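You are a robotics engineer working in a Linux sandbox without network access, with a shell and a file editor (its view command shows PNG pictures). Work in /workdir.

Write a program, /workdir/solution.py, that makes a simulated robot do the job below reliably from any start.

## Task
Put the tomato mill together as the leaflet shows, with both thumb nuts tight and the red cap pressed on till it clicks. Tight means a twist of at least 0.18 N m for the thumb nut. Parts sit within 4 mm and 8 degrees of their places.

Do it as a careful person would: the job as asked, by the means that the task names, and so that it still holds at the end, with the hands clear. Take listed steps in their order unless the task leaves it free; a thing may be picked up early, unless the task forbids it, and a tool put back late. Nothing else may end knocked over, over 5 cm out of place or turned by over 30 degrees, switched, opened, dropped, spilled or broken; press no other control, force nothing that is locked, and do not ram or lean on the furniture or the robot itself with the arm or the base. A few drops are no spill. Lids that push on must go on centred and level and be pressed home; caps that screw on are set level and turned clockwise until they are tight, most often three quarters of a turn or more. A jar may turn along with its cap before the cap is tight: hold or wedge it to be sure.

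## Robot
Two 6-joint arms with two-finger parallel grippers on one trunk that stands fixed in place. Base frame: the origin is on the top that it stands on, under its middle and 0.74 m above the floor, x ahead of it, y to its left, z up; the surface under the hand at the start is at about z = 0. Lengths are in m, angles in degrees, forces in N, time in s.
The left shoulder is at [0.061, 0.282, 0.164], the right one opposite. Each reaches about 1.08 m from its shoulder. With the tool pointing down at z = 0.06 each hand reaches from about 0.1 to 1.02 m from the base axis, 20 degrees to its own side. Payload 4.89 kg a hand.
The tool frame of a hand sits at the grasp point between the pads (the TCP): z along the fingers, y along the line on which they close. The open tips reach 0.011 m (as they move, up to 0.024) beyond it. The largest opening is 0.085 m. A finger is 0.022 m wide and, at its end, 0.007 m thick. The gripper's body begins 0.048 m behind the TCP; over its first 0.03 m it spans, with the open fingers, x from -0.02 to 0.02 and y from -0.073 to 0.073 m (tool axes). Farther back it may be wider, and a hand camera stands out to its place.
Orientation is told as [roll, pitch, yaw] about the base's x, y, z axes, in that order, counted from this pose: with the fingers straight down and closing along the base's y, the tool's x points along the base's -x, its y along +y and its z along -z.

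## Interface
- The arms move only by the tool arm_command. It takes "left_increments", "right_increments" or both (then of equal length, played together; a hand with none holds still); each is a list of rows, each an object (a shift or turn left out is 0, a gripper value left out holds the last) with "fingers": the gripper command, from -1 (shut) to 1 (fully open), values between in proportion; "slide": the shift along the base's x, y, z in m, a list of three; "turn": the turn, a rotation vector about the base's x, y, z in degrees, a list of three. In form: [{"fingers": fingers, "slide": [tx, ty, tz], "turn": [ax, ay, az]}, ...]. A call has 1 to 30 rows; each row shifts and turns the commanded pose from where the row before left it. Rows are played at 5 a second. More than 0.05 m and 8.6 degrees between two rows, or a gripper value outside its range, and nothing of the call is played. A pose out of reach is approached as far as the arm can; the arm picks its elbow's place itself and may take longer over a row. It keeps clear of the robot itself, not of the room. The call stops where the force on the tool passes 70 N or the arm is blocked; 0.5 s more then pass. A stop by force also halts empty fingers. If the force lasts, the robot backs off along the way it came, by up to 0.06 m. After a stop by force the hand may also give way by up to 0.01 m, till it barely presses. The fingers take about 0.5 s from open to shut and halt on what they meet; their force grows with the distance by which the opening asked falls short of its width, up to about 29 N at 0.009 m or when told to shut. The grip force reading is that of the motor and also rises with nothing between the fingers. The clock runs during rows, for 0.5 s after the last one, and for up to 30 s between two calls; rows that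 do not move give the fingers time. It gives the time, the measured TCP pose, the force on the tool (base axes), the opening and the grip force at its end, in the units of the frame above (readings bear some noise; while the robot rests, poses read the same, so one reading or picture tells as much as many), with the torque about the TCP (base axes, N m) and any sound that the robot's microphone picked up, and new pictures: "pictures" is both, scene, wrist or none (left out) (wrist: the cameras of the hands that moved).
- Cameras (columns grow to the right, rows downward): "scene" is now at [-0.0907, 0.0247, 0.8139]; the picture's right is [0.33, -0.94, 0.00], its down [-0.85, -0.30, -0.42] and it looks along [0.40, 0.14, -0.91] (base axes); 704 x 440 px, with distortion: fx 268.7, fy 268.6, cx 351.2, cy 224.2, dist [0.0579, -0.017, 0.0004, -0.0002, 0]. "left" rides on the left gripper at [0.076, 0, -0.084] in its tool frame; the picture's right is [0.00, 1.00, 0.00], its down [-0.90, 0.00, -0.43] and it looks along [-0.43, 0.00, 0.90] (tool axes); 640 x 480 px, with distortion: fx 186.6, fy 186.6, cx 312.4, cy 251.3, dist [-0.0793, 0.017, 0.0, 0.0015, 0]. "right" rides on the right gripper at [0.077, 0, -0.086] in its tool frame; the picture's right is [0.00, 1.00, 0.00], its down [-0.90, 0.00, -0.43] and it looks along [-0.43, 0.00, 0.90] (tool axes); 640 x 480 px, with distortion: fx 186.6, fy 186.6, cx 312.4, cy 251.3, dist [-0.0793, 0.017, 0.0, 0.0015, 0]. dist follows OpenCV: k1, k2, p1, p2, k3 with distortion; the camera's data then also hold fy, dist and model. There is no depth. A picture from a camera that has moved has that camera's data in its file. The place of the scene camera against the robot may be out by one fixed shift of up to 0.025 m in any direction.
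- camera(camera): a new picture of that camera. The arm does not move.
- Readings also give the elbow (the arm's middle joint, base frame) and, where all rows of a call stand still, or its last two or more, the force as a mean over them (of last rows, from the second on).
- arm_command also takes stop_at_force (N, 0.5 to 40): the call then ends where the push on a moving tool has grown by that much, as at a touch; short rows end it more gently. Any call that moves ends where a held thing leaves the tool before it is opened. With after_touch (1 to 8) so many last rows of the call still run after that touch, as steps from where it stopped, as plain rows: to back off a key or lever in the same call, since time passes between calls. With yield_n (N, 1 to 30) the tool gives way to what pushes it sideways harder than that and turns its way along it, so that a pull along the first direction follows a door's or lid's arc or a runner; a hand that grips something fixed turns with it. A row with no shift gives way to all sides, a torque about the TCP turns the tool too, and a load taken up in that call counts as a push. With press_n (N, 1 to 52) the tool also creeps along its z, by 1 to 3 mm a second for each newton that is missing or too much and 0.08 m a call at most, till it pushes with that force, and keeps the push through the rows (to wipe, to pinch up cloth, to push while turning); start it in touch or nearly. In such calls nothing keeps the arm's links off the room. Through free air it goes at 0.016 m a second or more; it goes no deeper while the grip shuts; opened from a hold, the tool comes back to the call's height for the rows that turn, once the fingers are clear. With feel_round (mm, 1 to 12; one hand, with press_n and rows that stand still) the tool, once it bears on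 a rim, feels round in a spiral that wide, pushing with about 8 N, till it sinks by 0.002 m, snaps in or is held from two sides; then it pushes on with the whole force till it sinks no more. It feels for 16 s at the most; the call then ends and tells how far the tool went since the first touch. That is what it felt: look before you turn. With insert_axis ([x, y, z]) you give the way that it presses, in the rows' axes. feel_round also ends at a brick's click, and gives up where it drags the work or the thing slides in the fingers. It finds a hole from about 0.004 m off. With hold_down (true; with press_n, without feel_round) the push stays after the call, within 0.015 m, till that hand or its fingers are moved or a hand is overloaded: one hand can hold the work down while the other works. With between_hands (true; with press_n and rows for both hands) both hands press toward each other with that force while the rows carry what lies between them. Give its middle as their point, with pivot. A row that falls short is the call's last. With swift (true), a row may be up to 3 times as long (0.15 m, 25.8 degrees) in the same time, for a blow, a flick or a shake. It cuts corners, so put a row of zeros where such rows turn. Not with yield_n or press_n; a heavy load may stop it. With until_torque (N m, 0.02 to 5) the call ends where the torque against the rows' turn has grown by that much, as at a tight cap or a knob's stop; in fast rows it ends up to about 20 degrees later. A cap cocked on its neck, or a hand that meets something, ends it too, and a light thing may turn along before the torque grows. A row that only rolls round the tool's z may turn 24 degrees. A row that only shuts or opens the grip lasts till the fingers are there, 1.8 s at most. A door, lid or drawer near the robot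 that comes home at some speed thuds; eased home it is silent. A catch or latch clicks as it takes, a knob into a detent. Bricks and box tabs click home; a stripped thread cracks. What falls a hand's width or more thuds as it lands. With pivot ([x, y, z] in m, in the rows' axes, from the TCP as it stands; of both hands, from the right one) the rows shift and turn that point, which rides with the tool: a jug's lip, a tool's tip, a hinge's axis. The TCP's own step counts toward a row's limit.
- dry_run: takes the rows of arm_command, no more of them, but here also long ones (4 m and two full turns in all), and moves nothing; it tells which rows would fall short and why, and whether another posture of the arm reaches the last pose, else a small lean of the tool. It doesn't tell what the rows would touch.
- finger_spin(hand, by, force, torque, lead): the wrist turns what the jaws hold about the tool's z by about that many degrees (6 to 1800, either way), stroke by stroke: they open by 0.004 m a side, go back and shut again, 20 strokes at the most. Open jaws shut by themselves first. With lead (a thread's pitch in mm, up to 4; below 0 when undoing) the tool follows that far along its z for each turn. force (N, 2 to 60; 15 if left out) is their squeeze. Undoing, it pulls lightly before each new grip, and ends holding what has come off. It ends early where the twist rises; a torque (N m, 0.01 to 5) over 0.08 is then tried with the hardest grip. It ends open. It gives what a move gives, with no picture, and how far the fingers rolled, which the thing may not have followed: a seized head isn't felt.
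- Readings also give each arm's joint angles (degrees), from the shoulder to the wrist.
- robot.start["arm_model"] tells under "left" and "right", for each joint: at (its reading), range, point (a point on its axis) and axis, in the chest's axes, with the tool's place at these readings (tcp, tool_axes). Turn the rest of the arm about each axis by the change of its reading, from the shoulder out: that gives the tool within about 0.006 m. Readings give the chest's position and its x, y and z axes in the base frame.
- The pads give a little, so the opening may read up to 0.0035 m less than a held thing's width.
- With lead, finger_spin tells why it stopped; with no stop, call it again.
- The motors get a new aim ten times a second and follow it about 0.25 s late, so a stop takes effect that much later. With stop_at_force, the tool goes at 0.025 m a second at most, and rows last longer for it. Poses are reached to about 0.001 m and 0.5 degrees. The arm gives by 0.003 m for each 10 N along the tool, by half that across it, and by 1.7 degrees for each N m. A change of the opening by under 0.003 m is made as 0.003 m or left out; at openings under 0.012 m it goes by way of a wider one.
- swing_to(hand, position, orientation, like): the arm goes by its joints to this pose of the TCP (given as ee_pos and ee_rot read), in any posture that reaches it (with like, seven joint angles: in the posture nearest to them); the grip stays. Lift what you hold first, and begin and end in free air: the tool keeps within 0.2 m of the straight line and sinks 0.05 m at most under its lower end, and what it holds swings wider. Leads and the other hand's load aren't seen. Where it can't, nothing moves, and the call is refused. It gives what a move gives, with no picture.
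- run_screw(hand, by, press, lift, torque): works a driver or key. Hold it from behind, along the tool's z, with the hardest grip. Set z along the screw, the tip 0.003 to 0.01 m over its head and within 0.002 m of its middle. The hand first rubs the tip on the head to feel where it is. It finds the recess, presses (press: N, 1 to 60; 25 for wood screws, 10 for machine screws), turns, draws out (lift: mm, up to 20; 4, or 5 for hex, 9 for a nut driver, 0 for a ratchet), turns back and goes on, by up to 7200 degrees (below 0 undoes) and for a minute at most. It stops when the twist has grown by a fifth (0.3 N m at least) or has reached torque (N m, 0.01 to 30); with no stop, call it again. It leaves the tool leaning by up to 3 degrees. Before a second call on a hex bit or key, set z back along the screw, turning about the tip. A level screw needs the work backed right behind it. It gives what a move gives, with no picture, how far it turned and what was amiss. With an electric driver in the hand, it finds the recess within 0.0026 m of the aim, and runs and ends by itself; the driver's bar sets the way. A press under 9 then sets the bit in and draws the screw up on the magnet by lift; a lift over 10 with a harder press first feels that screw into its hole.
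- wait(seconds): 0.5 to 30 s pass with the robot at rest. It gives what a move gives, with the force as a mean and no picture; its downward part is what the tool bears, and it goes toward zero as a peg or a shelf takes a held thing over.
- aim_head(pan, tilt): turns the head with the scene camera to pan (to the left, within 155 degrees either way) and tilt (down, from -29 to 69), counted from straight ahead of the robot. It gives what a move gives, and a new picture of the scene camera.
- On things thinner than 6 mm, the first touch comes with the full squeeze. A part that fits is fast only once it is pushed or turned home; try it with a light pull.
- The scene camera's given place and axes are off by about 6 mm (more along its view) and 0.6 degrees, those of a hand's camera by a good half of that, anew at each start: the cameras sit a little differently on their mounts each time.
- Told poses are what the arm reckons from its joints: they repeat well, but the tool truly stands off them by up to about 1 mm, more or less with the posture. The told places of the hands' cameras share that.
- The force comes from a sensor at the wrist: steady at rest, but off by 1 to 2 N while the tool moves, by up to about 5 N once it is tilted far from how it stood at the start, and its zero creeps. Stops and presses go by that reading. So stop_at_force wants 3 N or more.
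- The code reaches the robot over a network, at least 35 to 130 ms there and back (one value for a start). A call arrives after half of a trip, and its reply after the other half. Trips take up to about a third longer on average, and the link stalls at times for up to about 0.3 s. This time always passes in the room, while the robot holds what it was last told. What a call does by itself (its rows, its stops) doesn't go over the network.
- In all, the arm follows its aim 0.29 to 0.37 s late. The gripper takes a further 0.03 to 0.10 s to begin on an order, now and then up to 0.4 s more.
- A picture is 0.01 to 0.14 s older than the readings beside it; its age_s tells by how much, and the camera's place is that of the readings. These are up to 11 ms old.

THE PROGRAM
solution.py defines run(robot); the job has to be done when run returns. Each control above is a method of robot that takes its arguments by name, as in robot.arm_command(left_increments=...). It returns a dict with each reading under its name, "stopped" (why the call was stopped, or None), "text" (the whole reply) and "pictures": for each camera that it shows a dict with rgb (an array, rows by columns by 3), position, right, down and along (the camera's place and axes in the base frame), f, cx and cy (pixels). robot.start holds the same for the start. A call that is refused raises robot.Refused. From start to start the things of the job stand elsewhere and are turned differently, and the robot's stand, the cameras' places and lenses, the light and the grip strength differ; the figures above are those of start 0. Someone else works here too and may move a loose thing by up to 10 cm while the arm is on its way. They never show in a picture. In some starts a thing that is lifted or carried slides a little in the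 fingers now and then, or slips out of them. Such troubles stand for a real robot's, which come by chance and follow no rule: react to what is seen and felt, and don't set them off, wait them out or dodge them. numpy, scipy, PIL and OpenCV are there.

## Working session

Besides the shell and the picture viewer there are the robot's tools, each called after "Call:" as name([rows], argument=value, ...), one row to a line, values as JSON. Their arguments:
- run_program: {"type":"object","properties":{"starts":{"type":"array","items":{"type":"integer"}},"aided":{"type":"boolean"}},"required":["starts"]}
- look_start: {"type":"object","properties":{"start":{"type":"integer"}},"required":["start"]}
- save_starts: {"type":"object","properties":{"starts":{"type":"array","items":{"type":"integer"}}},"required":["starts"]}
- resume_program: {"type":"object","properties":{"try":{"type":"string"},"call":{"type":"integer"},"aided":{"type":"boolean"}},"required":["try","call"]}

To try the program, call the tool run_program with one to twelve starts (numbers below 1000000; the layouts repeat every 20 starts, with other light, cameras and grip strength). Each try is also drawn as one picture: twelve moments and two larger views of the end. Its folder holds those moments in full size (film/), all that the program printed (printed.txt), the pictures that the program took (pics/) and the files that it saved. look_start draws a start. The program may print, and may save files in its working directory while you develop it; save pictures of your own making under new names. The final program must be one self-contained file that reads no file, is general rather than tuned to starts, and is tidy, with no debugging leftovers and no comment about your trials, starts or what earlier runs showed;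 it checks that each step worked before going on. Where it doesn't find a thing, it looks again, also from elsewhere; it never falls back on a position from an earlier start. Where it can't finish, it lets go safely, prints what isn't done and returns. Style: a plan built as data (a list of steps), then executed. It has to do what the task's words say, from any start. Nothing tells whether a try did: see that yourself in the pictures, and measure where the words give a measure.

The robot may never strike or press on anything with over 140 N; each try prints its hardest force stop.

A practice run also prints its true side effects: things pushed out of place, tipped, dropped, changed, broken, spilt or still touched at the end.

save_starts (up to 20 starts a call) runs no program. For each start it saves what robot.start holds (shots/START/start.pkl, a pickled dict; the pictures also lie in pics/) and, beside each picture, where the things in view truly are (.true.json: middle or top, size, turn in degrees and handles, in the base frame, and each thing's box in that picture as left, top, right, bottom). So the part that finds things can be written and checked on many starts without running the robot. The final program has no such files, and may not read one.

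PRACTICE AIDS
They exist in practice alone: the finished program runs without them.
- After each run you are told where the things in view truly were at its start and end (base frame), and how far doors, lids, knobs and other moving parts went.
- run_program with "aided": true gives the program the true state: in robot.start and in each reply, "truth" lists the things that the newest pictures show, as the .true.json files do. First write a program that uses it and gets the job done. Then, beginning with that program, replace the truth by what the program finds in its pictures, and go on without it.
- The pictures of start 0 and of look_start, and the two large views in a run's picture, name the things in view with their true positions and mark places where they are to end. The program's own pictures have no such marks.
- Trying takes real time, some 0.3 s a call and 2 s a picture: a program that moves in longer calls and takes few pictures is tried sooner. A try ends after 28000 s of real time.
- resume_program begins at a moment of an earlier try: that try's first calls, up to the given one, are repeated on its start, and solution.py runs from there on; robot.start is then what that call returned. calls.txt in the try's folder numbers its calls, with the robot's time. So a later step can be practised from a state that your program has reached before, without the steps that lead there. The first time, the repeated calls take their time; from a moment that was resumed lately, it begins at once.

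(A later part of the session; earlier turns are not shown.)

```bash
cd /workdir; cat src/h_seat.py src/e_arm.py
```

```text
# ---------------------------------------------------------------- putting a part on its seat

SHAFT_PLAY = (0.0015, 0.0015, 0.0003, 1, 1, 4)
# Level shifts in mm by which a part that catches is tried again, the nearest first.
PECKS = sorted(((x, y, 0) for x in range(-2, 3) for y in range(-2, 3) if 0 < abs(x) + abs(y) <= 2), key=np.linalg.norm)


def weigh_up(cell, arm):
    """A picture in which the held part's pose in the fingers is found anew; it may have slid down in them."""
    view, held, others = arm.look(), arm.held, cell.obstacles()
    pads = view.tool @ pose(carry(arm.load.frame, np.multiply(arm.grasp.grip.at, MM)))
    turnable, large = len(LOOKS[held.kind].yaws) > 1, held.shape.extent > 0.035
    spread = (0.002, 0.001, 0.002 if large else 0.0007, 0, 1.5 * turnable, 2 * turnable)
    view.load, tried = None, []
    for slid in (0, 0.004, 0.008):
        thing = fit([view], Thing(held.kind, raised(held.frame, -slid)), spread, others, about=raised(pads, -slid))[0]
        aside = np.linalg.norm((thing.middle - held.middle)[:2]) / MM
        thing.merit = merit([view], thing, others) - 0.04 * (slid > 0) - 0.01 * aside ** 2
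        tried.append(thing)
    view.load = max(tried, key=lambda thing: thing.merit)
    arm.load = Thing(held.kind, inverse(view.tool) @ view.load.frame)
    return view


def measure(cell, arm, views):
    """Look at the held part and at its seat. Gives the tool's pose with the part home."""
    part = arm.part
    views.append(weigh_up(cell, arm))
    cell.locate_mill(views)
    seat = cell.things["bowl"].frame @ pose(np.multiply(part.seat, MM))
    if part.guide:
        paddle = cell.things["paddle"] = fit(views, cell.things["paddle"], SHAFT_PLAY, cell.obstacles("paddle"))[0]
        axis, foot = paddle.frame[:3, 2], paddle.frame[:3, 3]
        seat[:2, 3] = (foot + axis * (part.guide * MM - foot[2]) / axis[2])[:2]
        seat[:3, :3] = spin(UP, yaw_of(paddle.frame))
    now = yaw_of(views[-1].load.frame) - yaw_of(seat)
    yaw = now if len(part.yaws) > 2 else min(part.yaws, key=lambda yaw: abs(wrap(yaw - now)))
    return seat @ pose(axes=spin(UP, yaw)) @ inverse(arm.load.frame)


def line_up(cell, arm):
    """Bring the held part over its seat, looking from the side and then from close above. Gives the tool's pose at home."""
    part, views = arm.part, []
    home = best_seat(cell, arm, part, arm.load.frame, arm.grasp.grip)
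    if home is None:
        raise Trouble(f"the {part.name} cannot be seated as it is held")
    clear = raised(home, (part.clear - part.seat[2]) * MM)
    arm.go(shifted(clear, clear[:3, 1] * 0.035))
    home = measure(cell, arm, views)
    arm.move([raised(home, clear[2, 3] - home[2, 3])])
    if not arm.lower(home[2, 3] + part.entry * MM + 0.006, 0.005, 5):
        raise Trouble(f"the {part.name} met something over its seat")
    home = measure(cell, arm, views)
    arm.settle(raised(home, part.entry * MM + 0.002))
    return home


def sink(arm, home):
    """Lower the held part till it bears; if it catches, press it lightly. Gives how many mm it is short of home."""
    for pressed in (False, True):
        if pressed:
            arm.press(-UP, press_n=8)
        arm.lower(home[2, 3] - 0.004, 0.0015, 4)
        short = (arm.tool[2, 3] - home[2, 3]) / MM
        if short < arm.part.home_within:
            break
    return short


def let_down(arm, home):
    """Lower the held part onto its seat; where it catches, lift it and try a little aside. True once it is home."""
    level = np.inf
    for _ in range(20):
        before, short = arm.tool, sink(arm, home)
        if short < arm.part.home_within:
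            return True
        if short < level - 2:
            level, centre, shifts = short, raised(before, arm.tool[2, 3] + 0.002 - before[2, 3]), list(PECKS)
        if not shifts or short > arm.part.entry + 3:
            return False
        arm.slide(UP * 0.002)
        arm.settle(shifted(centre, np.multiply(shifts.pop(0), MM)), 1)
    return False


def insert(cell, arm):
    for _ in range(2):
        cell.heard = ""
        home = line_up(cell, arm)
        if let_down(arm, home):
            return
        arm.slide(UP * (home[2, 3] + arm.part.entry * MM + 0.012 - arm.aim[2, 3]), 0.004)
    raise Trouble(f"the {arm.part.name} does not go home")


def turn_true(cell, arm):
    """Turn the held part about its axis till it points along the bridge; the paddle goes round with it."""
    held = arm.aim @ arm.load.frame
    turn = pose(axes=spin(UP, wrap(yaw_of(cell.things["bowl"].frame) - yaw_of(held))))
    arm.move([held @ turn @ inverse(arm.load.frame)])
    cell.things["paddle"].frame = cell.things["paddle"].frame @ turn


def withdraw(arm):
    arm.slide(UP * max(0.225 - arm.aim[2, 3], 0.03), 0.02)


def on_seat(cell, part, views, height):
    """Whether the views show the part on its seat at a height in mm; if so, its pose is noted."""
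    cell.locate_mill(views)
    seat = cell.things["bowl"].frame @ pose(np.multiply((*part.seat[:2], height), MM))
    rocking = 3 * (len(LOOKS[part.kind].yaws) > 1)
    thing = home_in(views, Thing(part.kind, seat), cell.obstacles(part.name), (0.0015, 0.0015, 0, rocking, rocking, rocking), 0.003)
    there = thing.merit > 0.33 and np.linalg.norm((thing.frame - seat)[:3, 3]) < 0.005 and tilt_of(thing.frame) < 8
    if there:
        cell.things[part.name] = thing
    return there


def confirm(cell, arm, part, height):
    """Draw the hand up and see that the part is on its seat, if need be from other sides."""
    withdraw(arm)
    arm.fingers(WIDEST)
    with suppress(Trouble):
        if on_seat(cell, part, [arm.look()], height):
            return True
    return on_seat(cell, part, cell.look_round(cell.things["bowl"].middle), height)


def seat_part(cell, part):
    arm = fetch(cell, part)
    insert(cell, arm)
    if part.guide and len(part.yaws) == 1:
        turn_true(cell, arm)
    let_go(cell, arm)
    if not confirm(cell, arm, part, part.seat[2]):
        cell.lose(part.name)
        raise Trouble(f"the {part.name} is not on its seat")
    cell.fitted.append(part.name)


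# ---------------------------------------------------------------- making parts fast

NUT_DOWN, PITCH, NUT_OPENING = 138, 1.0, 0.038
LEAST_TWIST, TIGHT_TWIST, FIRM_TWIST = 0.19, 0.21, 0.28


def reach_over(cell, part, opening):
    """Bring the hand that is out upright over a fitted part. Gives it, and its pose with the tips at the part's foot."""
    arm = cell.by_readiness()[0]
    place = cell.things[part.name].frame[:3, 3] + UP * tip_reach(0.02)
    tools = np.array([pose(place, tool_axes(yaw)) for yaw in range(0, 360, 10)])
    room = arm.room([raised(tool, 0.02) for tool in tools], opening, cell.obstacles(part.name))
    tool = tools[np.argmin(strain(arm, tools) + 2 * np.maximum(1 - room / 0.01, 0))]
    arm.go(raised(tool, 0.045), opening)
    return arm, tool


def tighten(cell, part):
    """Spin the nut down, counting its turns, till it is on the bridge and bears the twist."""
    arm, tool = reach_over(cell, part, NUT_OPENING)
    nut, first = cell.things[part.name], cell.height(part.name)

    def rise():
        return cell.height(part.name) - NUT_DOWN

    def turn(degrees, torque, squeeze=15):
        grip = raised(tool, (NUT_DOWN + max(rise(), 0) + 5.5 - first) * MM)
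        arm.move([grip], NUT_OPENING)
        arm.settle(grip, 2)
        reply = arm.command("finger_spin", hand=arm.side, by=degrees, lead=PITCH * np.sign(degrees), torque=torque, force=squeeze)
        nut.frame = raised(nut.frame, -np.sign(degrees) * abs(reply.get("fingers rolled", 0)) / 360 * PITCH * MM)
        return "twist" in (reply["stopped"] or "")

    for _ in range(7):
        if turn(np.clip(rise() / PITCH * 360 + 60, 90, 800), TIGHT_TWIST if rise() > -0.3 else LEAST_TWIST):
            break
    else:
        nut.frame = raised(nut.frame, max(-rise(), 0) * MM)
        raise Trouble(f"the {part.name} does not come tight")
    if rise() > 1.5:
        turn(-200, FIRM_TWIST)
        raise Trouble(f"the {part.name} binds before it is down")
    for _ in range(3):
        if turn(30, FIRM_TWIST, squeeze=30):
            break
    if not confirm(cell, arm, part, NUT_DOWN):
        raise Trouble(f"the {part.name} is not down on the bridge")


def press_home(cell, part):
    """Press the cap with the shut finger tips, harder and harder, till it clicks."""
    arm, foot = reach_over(cell, part, 0.02)
    top = raised(foot, cell.things[part.name].shape.cloud[:, 2].max())
    arm.fingers(0)
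    arm.move([raised(top, 0.008)])
    arm.settle(raised(top, 0.007), 2)
    if arm.lower(top[2, 3] - 0.006, 0.001, 4):
        raise Trouble(f"the finger tips did not meet the {part.name}")
    for force in (18, 28, 40, 52):
        arm.press(-UP, press_n=force)
        if "snap" in cell.heard:
            break
    arm.slide(UP * 0.006, 0.002)
    if not confirm(cell, arm, part, part.seat[2]) or "snap" not in cell.heard:
        raise Trouble(f"the {part.name} did not click home")


# ---------------------------------------------------------------- moving an arm

SELF_MARGIN, MAST_MARGIN = 0.031, 0.025
CEILING = 0.38


class Arm:
    """One arm: its readings, the pose it was last told, and the moves it can make."""

    def __init__(self, cell, side):
        self.cell, self.side = cell, side
        self.linkage = Linkage(side, cell.reply)
        self.aim = self.tool
        self.mount = np.eye(4)
        self.load = self.part = self.grasp = None
        self.parked = False

    def read(self, name):
        return self.cell.reply[f"{self.side}_{name}"]

    @property
    def tool(self):
        turn = Rotation.from_euler("xyz", self.read("ee_rot"), degrees=True).as_matrix()
        return pose(self.read("ee_pos"), turn @ FINGERS_DOWN)

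    @property
    def held(self):
        """What the hand holds, in the base frame."""
        return self.load and Thing(self.load.kind, self.tool @ self.load.frame)

    @property
    def other(self):
        return self.cell.arms["right" if self.side == "left" else "left"]

    def balls(self, tools, opening, load=None):
        """The hand, and what it holds, as balls for a stack of tool poses."""
        own = hand_balls(opening)
        if load:
            cloud = load.shape.cloud[::max(1, len(load.shape.cloud) // 90)]
            own = np.vstack([own, np.c_[carry(load.frame, cloud), np.full(len(cloud), 0.003)]])
        centres = np.einsum("nij,kj->nki", tools[:, :3, :3], own[:, :3]) + tools[:, None, :3, 3]
        return np.concatenate([centres, np.broadcast_to(own[:, 3:], centres.shape[:2] + (1,))], -1)

    def body(self, tool=None):
        """The whole arm as balls."""
        tools = (self.tool if tool is None else tool)[None]
        _, upper, lower = self.linkage.solve(tools)
        return np.vstack([self.linkage.column, upper[0], lower[0], self.balls(tools, WIDEST)[0, :8]])

    def room(self, tools, opening, things, load=None, alone=False):
        """The least gap to the things and to the robot at each tool pose; negative where the arm cannot go.

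        alone: as if the other arm were parked.
        """
        tools = np.asarray(tools)
        ok, upper, lower = self.linkage.solve(tools)
        least = np.full(len(tools), -1.0)
        tools, upper, lower = tools[ok], upper[ok], lower[ok]
        if not ok.any():
            return least
        hand = self.balls(tools, opening, load)
        gripper = hand[:, :len(hand_balls(opening))]
        moving, links, bulk = (np.concatenate([end, lower], 1) for end in (hand, gripper, gripper[:, :8]))
        other = self.other.body(self.other.rest_pose() if alone else None)
        columns = np.vstack([other[:2], self.linkage.column])
        gaps = [gap(bulk, other) - SELF_MARGIN, gap(upper, other) - SELF_MARGIN,
                gap(links[:, np.r_[:gripper.shape[1], -8:0]], upper[:, :12]) - SELF_MARGIN, gap(hand, upper[:, :12]),
                gap(gripper[:, :8], lower[:, :11]) - SELF_MARGIN,
                gap(links, columns) - SELF_MARGIN, gap(hand, columns),
                gap(moving, Linkage.MAST), gap(upper, Linkage.MAST) - MAST_MARGIN,
                gap(hand, other[:21]) - 0.008,
                (bulk[..., 2] - bulk[..., 3]).min(1), self.cell.far_edge() - (moving[..., 0] + moving[..., 3]).max(1)]
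        gaps += [(thing.distance(moving[..., :3], 0.08) - moving[..., 3]).min(1) for thing in things]
        least[ok] = np.min(gaps, axis=0)
        return least

    def arc(self, a, b):
        """Poses from a to b round the arm's base, the wrist turning the way that its joint allows."""
        hub, ends = self.linkage.hub, []
        for tool in (a, b):
            dx, dy = tool[:2, 3] - hub[:2]
            upright = pose(axes=tool[:3, :3] @ FINGERS_DOWN)
            bearing, yaw = self.linkage.bearing(tool[:3, 3] - tool[:3, 2] * TOOL_LENGTH), yaw_of(upright)
            lean = Rotation.from_matrix(spin(UP, -yaw) @ upright[:3, :3]).as_rotvec(degrees=True)
            ends.append([np.degrees(np.arctan2(dy, dx)), np.hypot(dx, dy), tool[2, 3], bearing + wrap(yaw - bearing), *lean])
        first, change = np.array(ends[0]), np.subtract(ends[1], ends[0])
        length = np.hypot(np.radians(change[0]) * max(ends[0][1], ends[1][1]), change[1])
        rows = max(1, int(np.ceil(max(length / 0.034, np.linalg.norm(change[3:]) / 7.5))))
        poses = []
        for t in np.arange(rows + 1) / rows:
            around, far, z, yaw, *lean = first + change * t
            position = hub * (1, 1, 0) + spin(UP, around)[:, 0] * far + UP * z
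            poses.append(pose(position, spin(UP, yaw) @ spin(lean, 1) @ FINGERS_DOWN))
        return np.array(poses)

    def route(self, a, b, opening, things, load=None):
        """The cheapest heights along the arc from a to b: its poses and cost, or None where there is no way."""
        track = self.arc(a, b)
        levels = np.arange(min(a[2, 3], b[2, 3]), max(CEILING, a[2, 3], b[2, 3]) + 0.012, 0.024)
        first, last = np.abs(levels - a[2, 3]).argmin(), np.abs(levels - b[2, 3]).argmin()
        grid = np.repeat(track[:, None], len(levels), 1)
        grid[:, :, 2, 3] = levels
        grid[0, first], grid[-1, last] = a, b
        room = np.array([self.room(column, opening, things, load) for column in grid])
        room[0, (room[0] < 0.003) & (room[0] > room[0, first] - 0.001)] = 0.003
        height_toll = 3 * levels if load else 12 * np.abs(levels - 0.22)
        toll = np.where(room > 0.002, 1 + height_toll + 30 * np.maximum(1 - room / 0.03, 0) ** 2, np.inf)
        costs, queue, before = {}, [(0.0, (0, first), None)], {}
        while queue:
            cost, node, parent = heapq.heappop(queue)
            if node in costs:
                continue
            costs[node], before[node] = cost, parent
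            for step, climb in ((0, 1), (0, -1), (1, 0), (1, 1), (1, -1)):
                i, j = node[0] + step, node[1] + climb
                if i < len(track) and 0 <= j < len(levels):
                    price = max(toll[i, j], toll[node[0], j], toll[i, node[1]] if step else 0)
                    if np.isfinite(price):
                        heapq.heappush(queue, (cost + price, (i, j), node))
        node = (len(track) - 1, last)
        if node not in costs:
            return None
        cost, poses = costs[node], []
        while before[node]:
            poses.append(grid[node])
            node = before[node]
        return poses[::-1], cost

    def way(self, a, b, opening, things, load=None):
        """A clear way from a to b, straight along the arc or else by way of a place in the open."""
        direct = self.route(a, b, opening, things, load)
        if direct:
            return direct[0]
        for x, y in ((0.36, 0.1), (0.45, 0.35), (0.3, -0.15)):
            via = pose((x, self.linkage.sign * y, 0.3), tool_axes(-self.linkage.sign * 30))
            legs = [self.route(p, q, opening, things, load) for p, q in ((a, via), (via, b))]
            if all(legs):
                return legs[0][0] + legs[1][0]
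        return None

    def play(self, poses, opening=None, **options):
        """Send the tool through the poses; True unless it was stopped or fell short."""
        poses = [p for a, b in zip([self.aim] + list(poses), poses) for p in straight(a, b, 0.048, 8.4)]
        for first in range(0, len(poses), 30):
            batch = poses[first:first + 30]
            rows = [{"slide": (b[:3, 3] - a[:3, 3]).tolist(), "turn": turn_between(a, b).tolist()}
                    for a, b in zip([self.aim] + batch, batch)]
            if opening is not None:
                rows[0]["fingers"] = float(np.clip(2 * opening / WIDEST - 1, -1, 1))
            reply = self.cell.call("arm_command", **{f"{self.side}_increments": rows}, **options)
            stopped = reply["stopped"] or "out of reach" in reply["text"]
            self.aim = self.tool if stopped else batch[-1]
            self.check_load()
            if stopped:
                return False
        return True

    def check_load(self):
        if self.load and self.read("opening") < self.grasp.grip.width * MM * 0.4:
            self.cell.last_seen[self.part.name] = self.held
            self.load = None
            raise Trouble("it slipped out of the fingers")

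    def move(self, poses, opening=None):
        """Send the tool through poses that should be free."""
        if not self.play(poses, opening):
            raise Trouble(f"the {self.side} arm was stopped on its way")

    def fingers(self, opening):
        self.play([self.aim], opening)

    def slide(self, by, step=0.04, **options):
        """Shift the tool straight from where it was last told to be."""
        return self.play(straight(self.aim, shifted(self.aim, by), step), **options)

    def lower(self, height, step, force):
        """Go straight down to a height; False if a touch of that force ends it sooner."""
        return self.slide(UP * (height - self.aim[2, 3]), step, stop_at_force=force)

    def settle(self, goal, attempts=3):
        """Bring the tool onto a pose close by, as nearly as the arm's steps of 1 mm and half a degree allow."""
        for attempt in range(attempts):
            steps = np.r_[(goal[:3, 3] - self.tool[:3, 3]) / MM, turn_between(self.tool, goal) * 2]
            steps = np.round(steps) * (np.abs(steps) > 0.5 + 0.1 * attempt)
            if not steps.any():
                return
            self.move([pose(self.aim[:3, 3] + steps[:3] * MM, spin(steps[3:], 0.5) @ self.aim[:3, :3])])

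    def command(self, name, **arguments):
        """A call that moves the tool in a way of its own."""
        reply = self.cell.call(name, **arguments)
        self.aim = self.tool
        self.check_load()
        return reply

    def press(self, way, **how):
        """Push along a way with the tool otherwise at rest."""
        self.command("arm_command", **{f"{self.side}_increments": [{}] * 5}, insert_axis=way.tolist(), **how)

    def look(self):
        picture = self.cell.call("camera", camera=self.side)["pictures"][self.side]
        robot = np.vstack([self.body()[:-12], self.other.body(), Linkage.MAST])
        view = View(picture, self.tool, self.read("opening"), robot, self.mount)
        view.load = self.held
        return view

    def rest_pose(self, bearing=150, far=0.56):
        turn = self.linkage.sign * bearing
        return pose(self.linkage.hub * (1, 1, 0) + spin(UP, turn)[:, 0] * far + UP * 0.36, tool_axes(turn))

    def park(self):
        """Swing the arm back, close in to its base, where it is out of the other's way."""
        if not self.parked:
            self.go(self.rest_pose(10, 0.36), alone=False)
            self.swing([self.rest_pose(115, 0.34), self.rest_pose()])
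            self.parked = True

    def swing(self, stations):
        self.move([p for a, b in zip([self.aim] + stations, stations) for p in self.arc(a, b)[1:]])

    def go(self, goal, opening=None, alone=True):
        """Travel to a pose by a clear way, the other arm parked first."""
        if alone:
            self.other.park()
        if self.parked:
            self.swing([self.rest_pose(115, 0.34), self.rest_pose(10, 0.36)])
            self.parked = False
        if opening is not None and opening < self.read("opening") - 0.005:
            self.fingers(opening)
        poses = self.way(self.aim, goal, opening or self.read("opening"), self.cell.obstacles(), self.load)
        if poses is None:
            raise NoWay(f"the {self.side} arm has no clear way")
        self.move(poses + [goal], opening)
```

```bash
cd /workdir; cat src/d_zfind.py src/b_kin.py; cat dev/hook.py
```

```text
# ---------------------------------------------------------------- finding things

def stance(height, tilt=0.0, toward=0.0):
    """A way to lie: the origin's height in mm, and how far and toward which of its sides the thing's axis leans."""
    return pose(UP * height * MM, spin(spin(UP, toward)[:, 1], tilt))


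@dataclass
class Looks:
    """How to spot a kind of thing: a patch or ring of colour (middle and radius in mm), and the ways it may lie.

    stances: as it is laid out; tumbles: (tilt, toward) after a fall; leeway: how far off its patch may be seen.
    """
    colour: str
    patch: tuple
    radius: float
    stances: list
    yaws: range = range(1)
    spread: tuple = (0.004, 0.004, 0, 0, 0, 0)
    leeway: tuple = (9, 9)
    tumbles: tuple = ()
    hollow: bool = False

    @property
    def compact(self):
        """Whether the patch is small enough for its height to be told from the views."""
        return self.radius < 20


def tumbles(tilts, sides=(0,)):
    return tuple((tilt, side) for tilt in tilts for side in sides)


FLAT, LOOSE = (0.004, 0.004, 0, 0, 0, 6), (0.004, 0.004, 0.003, 6, 6, 8)
ANY_TILT = tumbles((20, 50, 70, 90, 110, 135, 160, 180))
ON_TABLE, IN_MILL, ANY_HEIGHT = (0.012, 0.028), np.arange(0.08, 0.19, 0.012), np.arange(0.004, 0.2, 0.004)

LOOKS = {
    "bowl": Looks("blue", (0, 0, 128), 88, [stance(0)], range(-180, 0, 6), FLAT, (17, 17), hollow=True),
    "leaflet": Looks("pale", (0, 45, 85), 130, [stance(0)], range(-150, -29, 3), FLAT, (170, 70)),
    "bridge": Looks("blue", (0, 0, 8), 60, [stance(12), stance(0)], range(-90, 90, 3), (0.004, 0.004, 0.001, 0, 0, 3), (90, 20),
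                    tumbles((4,), (0, 180)) + tumbles((20,), (90, 270))),
    "sieve": Looks("pale", (0, 0, 3), 48, [stance(0)], leeway=(23, 23), tumbles=tumbles((8, 18))),
    "paddle": Looks("pale", (0, 0, 14), 44, [stance(0, 14, 130), stance(14)] + [stance(7, 19, side) for side in range(0, 360, 45)],
                    range(0, 360, 15), LOOSE, (22, 22), tumbles((120,), range(0, 360, 30))),
    "paddle holder": Looks("wood", (0, 0, 6), 42, [stance(0)], leeway=(21, 21)),
    "crank": Looks("wood", (68, 0, 28), 14, [stance(0)], range(0, 360, 6), FLAT,
                   tumbles=tumbles((87, 115), (90, 270)) + tumbles((153,), (180,))),
    "cap": Looks("red", (0, 0, 10), 12, [stance(0)], tumbles=ANY_TILT),
    "spring": Looks("black", (0, 0, 17), 12, [stance(0)], tumbles=ANY_TILT[:4]),
    "nut": Looks("brass", (0, 0, 11), 12, [stance(0)], leeway=(16, 16), tumbles=ANY_TILT),
}


def lattice(reach, step):
    """Level shifts on a square grid."""
    lines = [np.arange(-int(far / step), int(far / step) + 1) * step for far in np.broadcast_to(reach, 2)]
    return np.stack(np.meshgrid(*lines, [0.0], indexing="ij"), -1)[:, :, 0]


def unclaimed(view, points, colour, things):
    """Which points the view shows with no known thing of that colour before or behind them."""
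    return view.shows(view.level(points, 0), [thing for thing in things if colour in thing.shape.colours])


def patches(views, looks, things, middle, reach, heights):
    """Places where the views agree on a patch that no known thing accounts for: (strength, place), the strongest first.

    Where its height is open, a patch over the table must have something to rest on.
    """
    cells = 16 if looks.hollow else 4
    grid = lattice(reach, looks.radius * MM / cells)[:, :, None] + [(middle[0], middle[1], z) for z in heights]
    radius = np.linalg.norm(lattice(2, 1 / cells), axis=-1)
    inner, outer = np.exp(-((radius - 1) / 0.07) ** 2 if looks.hollow else -radius ** 2), np.exp(-radius ** 2 / 4)
    inner, outer = inner / inner.sum(), outer / outer.sum()
    votes, voters = np.zeros(grid.shape[:3]), 1
    for view in views:
        uv = view.project(grid)
        tint, table = sample(view.tints[looks.colour], uv), sample(view.tints["table"] * view.free, uv)
        lit = tint > 0.2
        lit[lit] = view.shows(grid[lit], things) & unclaimed(view, grid[lit], looks.colour, things)
        patch = cv2.filter2D(tint * lit, -1, inner - outer, borderType=cv2.BORDER_CONSTANT)
        votes += np.atleast_3d(np.maximum(patch, 0) * (0.3 + cv2.filter2D(table, -1, outer)))
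        voters = voters + sample(view.free, uv)
    votes /= np.sqrt(voters)
    aloft = (grid[..., 2] > max(ON_TABLE)) & (votes > 0) & (len(heights) > 1)
    votes[aloft] *= np.any([thing.distance(grid[aloft]) < looks.radius * MM * 1.5 for thing in things], axis=0)
    peaks = (votes >= cv2.dilate(votes.max(2), np.ones((7, 7)))[..., None]) & (votes > 0.01)
    return sorted(zip(votes[peaks], grid[peaks]), key=lambda patch: -patch[0])


def best_poses(views, kind, frames, shifts, count, points=110):
    """Of all frames under all small shifts, those whose edges agree best with the views."""
    scores = np.zeros((len(frames), len(shifts)))
    hiding = () if len(frames) == 1 or SHAPES[kind].extent < 0.03 else None
    for view in views:
        for score, frame in zip(scores, frames):
            edges = view.outline(Thing(kind, frame), hiding)
            edges = edges[::len(edges) // points + 1]
            uv, normals = view.trace(frame, edges)
            slopes = (view.project(carry(frame, edges[:, :3]) + spin(UP, -yaw_of(frame))[:, None] * MM) - uv) / MM
            score += (sample(view.soft_grain, uv + np.tensordot(shifts, slopes, 1)) * doubled(normals)).sum((1, 2)) / (len(edges) + 5)
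    return [shifted(frames[i], spin(UP, yaw_of(frames[i])) @ shifts[scores[i].argmax()])
            for i in np.argsort(-scores.max(1))[:count]]


def merit(views, thing, things):
    """From 0 to 1, how well the views bear out the thing's edges and its colours."""
    edges, tints = [], []
    every = len(thing.shape.cloud) // 150 + 1
    cloud, colours = carry(thing.frame, thing.shape.cloud[::every]), thing.shape.colours[::every]
    for view in views:
        uv, normals = view.trace(thing.frame, view.outline(thing, things))
        edges.append((sample(view.grain, uv) * doubled(normals)).sum(-1))
        shown = view.shows(cloud + unit(view.eye - cloud) * 0.006, [thing, *things])
        for name in set(colours):
            uv = view.project(cloud[shown & (colours == name)])
            tints.append(np.maximum(sample(view.tints[name], uv), sample(view.glare, uv) * (name in ("brass", "pale"))))
    edges, tints = np.concatenate(edges), np.concatenate(tints)
    full = len(views[0].outline(thing))
    return edges.sum() / max(len(edges), 0.3 * full) * min(1.0, 0.55 + 0.6 * tints.sum() / (len(tints) + 1))


def home_in(views, thing, things, spread, leeway=0.008):
    """The thing as the views show it, looked for within a small level shift of where it is thought to be."""
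    shifts = lattice(leeway, max(leeway / 8, min(np.linalg.norm(view.eye - thing.middle) for view in views) / 200))
    frame = best_poses(views, thing.kind, [thing.frame], shifts.reshape(-1, 3), 1, 400)[0]
    found = fit(views, Thing(thing.kind, frame), spread, things, about=pose(frame[:3, 3]))[0]
    found.merit = merit(views, found, things)
    return found


def distinct(views, thing, things):
    """Whether a thing is neither in the place of a known one nor merely in line with one of its colour."""
    colour = LOOKS[thing.kind].colour
    cloud = carry(thing.frame, thing.shape.cloud[thing.shape.colours == colour])
    cloud = cloud[::len(cloud) // 60 + 1]
    return not any(map(thing.overlaps, things)) and any(
        unclaimed(view, cloud, colour, things).sum() > 0.45 * max(unclaimed(view, cloud, colour, ()).sum(), len(cloud) / 3)
        for view in views)


def find(views, kind, things, middle, reach):
    """The likeliest pose of a kind of thing, as it is laid out, near a place and apart from the things already known."""
    looks = LOOKS[kind]
    patch = np.multiply(looks.patch, MM)
    leeway = np.multiply(looks.leeway, MM)
    best = None
    for _, place in patches(views, looks, things, middle, reach, carry(looks.stances[0], patch)[2:])[:6]:
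        near = sorted((view for view in views if looks.hollow or view.shows(place[None], things)[0]),
                      key=lambda view: np.linalg.norm(view.eye - place) ** 2 / abs(view.eye - place)[2])[:4]
        if not near or best and best.merit > 0.62:
            continue
        frames = [pose(axes=spin(UP, yaw)) @ lie for lie in looks.stances for yaw in looks.yaws]
        frames = [shifted(frame, (place - carry(frame, patch)) * (1, 1, 0)) for frame in frames]
        shifts = lattice(leeway, max(leeway[1] / 16, np.linalg.norm(near[0].eye - place) / 140)).reshape(-1, 3)
        for frame in best_poses(near, kind, frames, shifts, 3 if len(looks.stances) > 2 else 1):
            thing = home_in(near, Thing(kind, frame), things, looks.spread, min(leeway[1], 0.02))
            if thing.merit > (best.merit if best else 0.3) and distinct(near, thing, things):
                best = thing
    return best


# ---------------------------------------------------------------- finding a part that fell

def resting(kind, tilt, toward):
    """The frame of a thing that leans so and touches the table."""
    axes = stance(0, tilt, toward)[:3, :3]
    return pose(UP * -(SHAPES[kind].edges(axes[0] * 9)[:, :3] @ axes[2]).min(), axes)


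def as_laid_out(thing):
    """Whether a part stands on the table or on its holder as it does at first."""
    return any(abs(tilt_of(thing.frame) - tilt_of(lie)) < 10 and abs(thing.frame - lie)[2, 3] < 0.008
               for lie in LOOKS[thing.kind].stances)


class Window:
    """A view's colours round a place, on a small grid of rays. It tells a small round part's ends apart by their shading."""

    def __init__(self, view, place, radius, things):
        along = unit(place - view.eye)
        across = unit(np.cross(along, (0.01, 0, 1)))
        grid = lattice(1, 1 / 20)
        points = place + (grid[..., :1] * across + grid[..., 1:2] * np.cross(along, across)) * radius
        self.rays, self.radius = unit(points - view.eye), radius
        self.starts, self.table = points - self.rays * radius, view.level(points, 0)
        self.shown = view.shows(self.starts, things) & (np.linalg.norm(grid, axis=-1) <= 1)
        self.colours = np.sqrt(np.abs(sample(view.rgb, view.project(points))))[self.shown]
        self.ground = np.dstack([np.ones(grid.shape[:2]), grid[..., :2]])
        self.softness = 16 * np.linalg.norm(place - view.eye) / view.lens[0] / radius

    def misfit(self, thing):
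        """How badly the part's image, under the light that suits it best, matches the colours."""
        local, distance = inverse(thing.frame), thing.shape.distance
        points, rays = carry(local, self.starts), self.rays @ thing.frame[:3, :3]
        for _ in range(16):
            apart = distance(points)[..., None]
            points = points + rays * np.minimum(apart, self.radius)
        hit = apart < 0.0003
        normals = unit(np.dstack([distance(points + step) - distance(points - step) for step in np.eye(3) * 0.0004]))
        openness = np.clip(distance(points + normals * 0.006) / 0.006, 0, 1)[..., None]
        shading = np.dstack([hit, normals, normals * np.roll(normals, 1, -1), normals[..., :2] ** 2]) * openness
        shadow = np.exp(-np.maximum(distance(carry(local, self.table)), 0) / 0.006)
        terms = blur(np.dstack([shading * hit, hit, np.dstack([self.ground, shadow]) * ~hit]), self.softness)[self.shown]
        weights = np.linalg.solve(terms.T @ terms + 0.3 * np.eye(terms.shape[1]), terms.T @ self.colours)
        return np.log(np.sqrt(((terms @ weights - self.colours) ** 2).sum(1) + 1e-4).mean())


def lies_at(views, kind, place, count):
    """For each way in which a part may lie with its patch at a place, the poses that suit the views best."""
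    looks = LOOKS[kind]
    patch, leeway = np.multiply(looks.patch, MM), np.multiply(looks.leeway, MM)
    shifts = lattice(leeway, max(leeway[1] / 16, np.linalg.norm(views[0].eye - place) / 140)).reshape(-1, 3)
    for lie in looks.stances + [resting(kind, *tumble) for tumble in looks.tumbles]:
        yaws = range(0, 360, looks.yaws.step if len(looks.yaws) > 1 else 20) if tilt_of(lie) % 180 else looks.yaws
        above = place[2] - carry(lie, patch)[2]
        frames = [pose(UP * above * (looks.compact and above > 0.012), spin(UP, yaw)) @ lie for yaw in yaws]
        frames = [shifted(frame, (place - carry(frame, patch)) * (1, 1, 0)) for frame in frames]
        for frame in best_poses(views, kind, frames, shifts, count):
            yield Thing(kind, frame)


def play_of(thing):
    """How far a part may be off the pose that it is thought to have."""
    if as_laid_out(thing):
        return LOOKS[thing.kind].spread
    return LOOSE if thing.lowest > 0.006 else (0.003, 0.003, 0.0005, 3, 3, 8)


def by_shading(views, kind, things, place):
    """A small round part's likeliest pose at a place."""
    windows = [Window(view, place, SHAPES[kind].extent * 1.25, things) for view in views]
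    windows = [window for window in windows if window.shown[10:-10, 10:-10].mean() > 0.5]

    def misfit(thing):
        return sum(window.misfit(thing) for window in windows)

    tried = sorted(lies_at(views, kind, place, 18), key=misfit)
    tried = tried[:10] + [thing for thing in tried[10:] if tilt_of(thing.frame) % 180 < 1]
    best = min(tried + [fit(views, thing, play_of(thing), things, about=pose(thing.middle))[0] for thing in tried], key=misfit)
    if as_laid_out(best):
        best = Thing(kind, pose((best.middle - best.shape.middle) * (1, 1, 0)))
    best.merit = merit(views, best, things) if windows else 0.0
    return best


def find_fallen(views, kind, things, middle):
    """The likeliest pose of a part close to a place, however it has come to lie; None if nothing shows there."""
    looks = LOOKS[kind]
    heights = ANY_HEIGHT if looks.compact else ON_TABLE[:1]
    for _, place in patches(views, looks, things, middle, looks.radius * MM + 0.03, heights)[:1]:
        if looks.compact and len(looks.yaws) == 1:
            return by_shading(views, kind, things, place)
        return max((home_in(views, thing, things, play_of(thing), 0.003) for thing in lies_at(views, kind, place, 2)),
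                   key=lambda thing: thing.merit)
    return None


# ---------------------------------------------------------------- the robot's own shape

UPPER_ARM, FOREARM, WRIST_LINK, TOOL_LENGTH = 0.425, 0.392, 0.100, 0.242
SHOULDER_OFFSET, FOREARM_OFFSET, TOOL_OFFSET = 0.138, 0.007, 0.134
CAMERA_AT = np.array([0.076, 0.0, -0.084])
WIDEST = 0.085


def tip_reach(opening):
    """How far the finger tips reach beyond the TCP."""
    return np.interp(opening, [0.017, 0.025, 0.034, 0.055, 0.085], [0.0242, 0.0239, 0.0231, 0.020, 0.011])


def beads(a, b, radius, count):
    """A row of balls (x, y, z, radius) from a to b; a and b may be stacks of points."""
    a, b = np.asarray(a, float), np.asarray(b, float)
    centres = a[..., None, :] + (b - a)[..., None, :] * np.linspace(0, 1, count)[:, None]
    return np.concatenate([centres, np.full(centres.shape[:-1] + (1,), radius)], -1)


def hand_balls(opening):
    """The gripper and its camera as balls in the tool frame."""
    tip, half = tip_reach(opening), opening / 2
    balls = [beads((0, 0, -0.095), (0, 0, -0.16), 0.041, 4),
             beads((0, -0.012, -0.072), (0, 0.012, -0.072), 0.028, 2),
             beads((0.05, 0, -0.105), CAMERA_AT + (0.004, 0, -0.01), 0.027, 2)]
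    for side in (-1, 1):
        for x in (-0.008, 0, 0.008):
            balls.append(beads((x, side * (half + 0.0035), tip - 0.0036), (x, side * (half + 0.0035), tip - 0.036), 0.0037, 6))
        balls.append(beads((0, side * (half + 0.006), tip - 0.014), (0, side * (half + 0.007), tip - 0.032), 0.007, 3))
        balls.append(beads((0, side * (half + 0.016), tip - 0.046), (0, side * (0.042 + half * 0.35), -0.07), 0.017, 4))
        balls.append(beads(*[(x, side * (0.046 + half * 0.35), -0.067) for x in (-0.008, 0.008)], 0.013, 2))
    return np.vstack(balls)


def gap(balls, others):
    """The least gap between each stack of balls and a set of other balls."""
    apart = np.linalg.norm(balls[..., :, None, :3] - others[..., None, :, :3], axis=-1)
    return (apart - balls[..., :, None, 3] - others[..., None, :, 3]).min(axis=(-1, -2))


class Linkage:
    """Where an arm's links lie for given tool poses, in the elbow-up posture that it starts in."""

    MAST = np.vstack([beads((0, 0, 0.01), (0, 0, 0.04), 0.06, 2), beads((0.055, 0, 0.085), (-0.09, 0, 0.085), 0.04, 5),
                      beads((-0.012, 0, 0.12), (-0.143, 0, 0.7), 0.03, 20)])

    def __init__(self, side, start):
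        self.sign = 1 if side == "left" else -1
        self.hub = np.add(start["chest position"], start["arm_model"][side]["point"][0])
        self.column = np.vstack([beads(self.hub * (1, 1, 0) + UP * 0.02, self.hub * (1, 1, 0) + UP * 0.05, 0.076, 2),
                                 beads(self.hub - UP * 0.07, self.hub + UP * 0.02, 0.061, 3)])

    def bearing(self, point):
        """Direction of the arm's plane, in degrees, with the wrist over a point."""
        dx, dy = point[..., 0] - self.hub[0], point[..., 1] - self.hub[1]
        aside = np.arcsin(np.minimum(TOOL_OFFSET / np.hypot(dx, dy), 1))
        return np.degrees(np.arctan2(dy, dx) + self.sign * aside)

    def solve(self, tools):
        """For a stack of tool poses: within the joints' ranges, shoulder and upper arm balls, lower arm balls."""
        along = tools[:, :3, 2]
        wrist = tools[:, :3, 3] - along * TOOL_LENGTH
        bearing = np.radians(self.bearing(wrist))
        out = np.stack([np.cos(bearing), np.sin(bearing), 0 * bearing], 1)
        inward = np.cross(out, UP) * self.sign
        link = unit(np.cross(inward, along)) * self.sign
        knuckle = wrist - link * WRIST_LINK
        ahead, high = ((knuckle - self.hub) * out).sum(1), knuckle[:, 2] - self.hub[2]
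        span = np.hypot(ahead, high)
        cosine = (UPPER_ARM ** 2 + span ** 2 - FOREARM ** 2) / (2 * UPPER_ARM * span)
        rise = np.arctan2(high, ahead) + np.arccos(np.clip(cosine, -1, 1))
        elbow = self.hub + UPPER_ARM * (out * np.cos(rise)[:, None] + UP * np.sin(rise)[:, None])
        roll = np.degrees(np.arccos(np.clip(-(tools[:, :3, 0] * link).sum(1), -1, 1)))
        ok = ((span > 0.135) & (span < UPPER_ARM + FOREARM - 0.012) & (ahead > 0.03) & (roll < 168)
              & (np.abs(np.degrees(bearing)) < 168))
        near = knuckle - inward * (TOOL_OFFSET - FOREARM_OFFSET)
        upper = np.concatenate([beads(self.hub + inward * 0.04, self.hub + inward * 0.155, 0.061, 4),
                                beads(self.hub + inward * SHOULDER_OFFSET, elbow + inward * SHOULDER_OFFSET, 0.052, 12),
                                beads(elbow + inward * 0.02, elbow + inward * 0.15, 0.058, 4)], 1)
        lower = np.concatenate([beads(elbow + inward * FOREARM_OFFSET, near, 0.04, 11),
                                beads(near - inward * 0.02, knuckle, 0.042, 5),
                                beads(knuckle - link * 0.02, wrist, 0.042, 4),
                                beads(wrist - along * 0.025, wrist + along * 0.07, 0.042, 4)], 1)
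        return ok, upper, lower


# ---- development only
import pickle, time, os, glob, sys
np.set_printoptions(precision=2, suppress=True, linewidth=200)
_N = dict(calls=0, pics=0)
import builtins
def note(*a):
    with open('trace.txt', 'a') as f: builtins.print(*a, file=f)
def print(*a, **k):
    if not k: note('>>', *a)
    builtins.print(*a, **k)
_call, _look = Cell.call, Arm.look
def _state(cell):
    return dict(things={n: (t.kind, t.frame.copy(), t.merit) for n, t in cell.things.items()}, fitted=list(cell.fitted), last={n: (t.kind, t.frame.copy()) for n, t in cell.last_seen.items()},
                arms={s: dict(aim=a.aim, mount=a.mount, parked=a.parked, load=(a.load.kind, a.load.frame) if a.load else None, part=a.part and a.part.name, grasp=a.grasp and (vars(a.grasp.grip), a.grasp.turn, a.grasp.lean, a.grasp.tool, a.grasp.above, a.grasp.depth, a.grasp.fallen)) for s, a in cell.arms.items()})
def _restore(cell, st):
    cell.things = {n: Thing(k, f) for n, (k, f, m) in st['things'].items()}; cell.fitted = st['fitted']; cell.last_seen = {n: Thing(*x) for n, x in st.get('last', {}).items()}
    for s, a in cell.arms.items():
        d = st['arms'][s]; a.aim, a.mount, a.parked = d['aim'], d['mount'], d['parked']; a.load = Thing(*d['load']) if d['load'] else None; a.part = {p.name: p for p in PARTS}.get(d.get('part')); a.grasp = d['grasp'] and Grasp(Grip(**d['grasp'][0]), *(d['grasp'][1:] + (0.005, False))[:6], a)
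def call(self, name, **k):
    pickle.dump(_state(self), open('st%04d.pkl' % _N['calls'], 'wb'))
    r = _call(self, name, **k); _N['calls'] += 1; self.last = r
    if 'left_ee_pos' in r:
        for sd, a in self.arms.items():
            if sd + '_increments' in k or k.get('hand') == sd:
                rows = k.get(sd + '_increments', []); T = a.tool
                print(_N['calls'], '%.1f' % r['clock'], sd[0], len(rows), 'd', np.sum([x.get('slide', [0, 0, 0]) for x in rows], 0) * 1000, np.sum([x.get('turn', [0, 0, 0]) for x in rows], 0), 'at', T[:3, 3] * 1000, r[sd + '_ee_rot'], 'F', r[sd + '_wrist_force'], 'M', r[sd + '_moment'], 'op %.1f' % (r[sd + '_opening'] * 1000), {x: y for x, y in k.items() if 'incr' not in x}, file=open('log.txt', 'a'))
    if r['stopped'] or 'out of reach' in r['text'] or 'heard' in r or name not in ('arm_command', 'camera') or 'press_n' in k:
        lines = [l for l in r['text'].split('\n') if not l.startswith(('left_', 'right_', 'chest', 'head p', 'clock', 'picture', 'left joints', 'right joints'))]
        note('   [%d t=%.0f] %s' % (_N['calls'], self.reply['clock'], ' / '.join(lines).replace('the force on the tool changed by as much as was asked','touch').split('; the commanded')[0][:300]))
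    return r
def look(self):
    v = _look(self); r = self.cell.last
    pickle.dump(dict(pic=r['pictures'][self.side], cam=self.side, read={k: x for k, x in self.cell.reply.items() if k not in ('pictures', 'truth')},
                     truth=r.get('truth'), state=_state(self.cell)), open('s%04d.pkl' % _N['calls'], 'wb'))
    return v
Cell.call, Arm.look = call, look
def _trace(owner, name, after=None):
    f = getattr(owner, name) if not isinstance(owner, dict) else owner[name]
    def g(*a, **k):
        r = f(*a, **k)
        note('[%d] %s' % (_N['calls'], after(r, *a)))
        return r
    setattr(owner, name, g) if not isinstance(owner, dict) else owner.__setitem__(name, g)
def _d(f): return '%s yaw %.2f tilt %.1f' % (f[:3, 3] * 1000, yaw_of(f), tilt_of(f))
_trace(Cell, 'recheck', lambda r, c, v, n: 'recheck %s %s m%.2f' % (n, _d(r.frame), r.merit))
_trace(Cell, 'survey', lambda r, c, n: 'survey cpu %.0f ' % time.process_time() + '; '.join('%s %s m%.2f' % (n, np.round(t.frame[:3, 3] * 1000), t.merit) for n, t in c.things.items()))
_trace(globals(), 'choose_grasp', lambda g, c, s: 'grasp %s %s %s turn %d lean %d cost %.1f' % (s.name, g.arm.side, g.grip.at, g.turn, g.lean, g.cost) + ' slant %.0f depth %.1f' % (np.degrees(np.arcsin(-g.tool[2, 0])), g.depth * 1000) + ' FALLEN' * g.fallen)
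_trace(globals(), 'pick', lambda a, c, s: 'picked %s opening %.1f t=%.0f held %s' % (s.name, a.read('opening') * 1000, c.reply['clock'], _d(pose(axes=FINGERS_DOWN) @ a.load.frame)))
_trace(globals(), 'measure', lambda h, c, a, v: 'measure held %s m%.2f | bowl %s m%.2f%s' % (_d(pose(axes=FINGERS_DOWN) @ a.load.frame), merit(v[-1:], Thing(a.load.kind, v[-1].load.frame), c.obstacles()), _d(c.things['bowl'].frame), c.things['bowl'].merit, ' | onto ' + _d(inverse(c.things['bowl'].frame) @ c.things['paddle'].frame) if a.part.guide else ''))
_trace(globals(), 'sink', lambda r, a, h: 'sink %s short %.1f off %s F %s' % (a.part.name, r, (a.tool - h)[:2, 3] * 1000, a.read('wrist_force')))
_trace(globals(), 'let_down', lambda r, a, h: 'let_down %s off %s' % (r, (a.tool - h)[:3, 3] * 1000))
_home_in = home_in
def home_in(*a, **k):
    _N['thing'] = _home_in(*a, **k); return _N['thing']
_trace(globals(), 'on_seat', lambda r, c, s, v, h: 'on_seat %s %s views %d %s m%.2f bowl m%.2f t=%.0f' % (s.name, r, len(v), _d(inverse(c.things['bowl'].frame) @ _N['thing'].frame), _N['thing'].merit, c.things['bowl'].merit, c.reply['clock']))
_trace(Cell, 'search', lambda r, c, n: 'search %s %s m%.2f' % (n, _d(c.things[n].frame), c.things[n].merit))
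_trace(globals(), 'set_down', lambda r, c, a: 'set_down %s %s tool tilt %.0f' % (a.part.name, _d((c.things.get(a.part.name) or c.last_seen[a.part.name]).frame), tilt_of(a.tool @ pose(axes=FINGERS_DOWN))))
_trace(globals(), 'find_fallen', lambda r, v, k, t, p: 'fallen? %s at %s views %d -> %s' % (k, p * 1000, len(v), r and '%s m%.2f' % (_d(r.frame), r.merit)))
def resume(robot, folder, n):
    cell = Cell.__new__(Cell)
    st0 = pickle.load(open('/workdir/shots/0/start.pkl', 'rb'))
    robot.start = {**st0, **robot.start} if 'arm_model' not in robot.start else robot.start
    cell.__init__(robot); _restore(cell, pickle.load(open('/workdir/runs/%s/st%04d.pkl' % (folder, n), 'rb'))); _N['calls'] = n
    return cell
```

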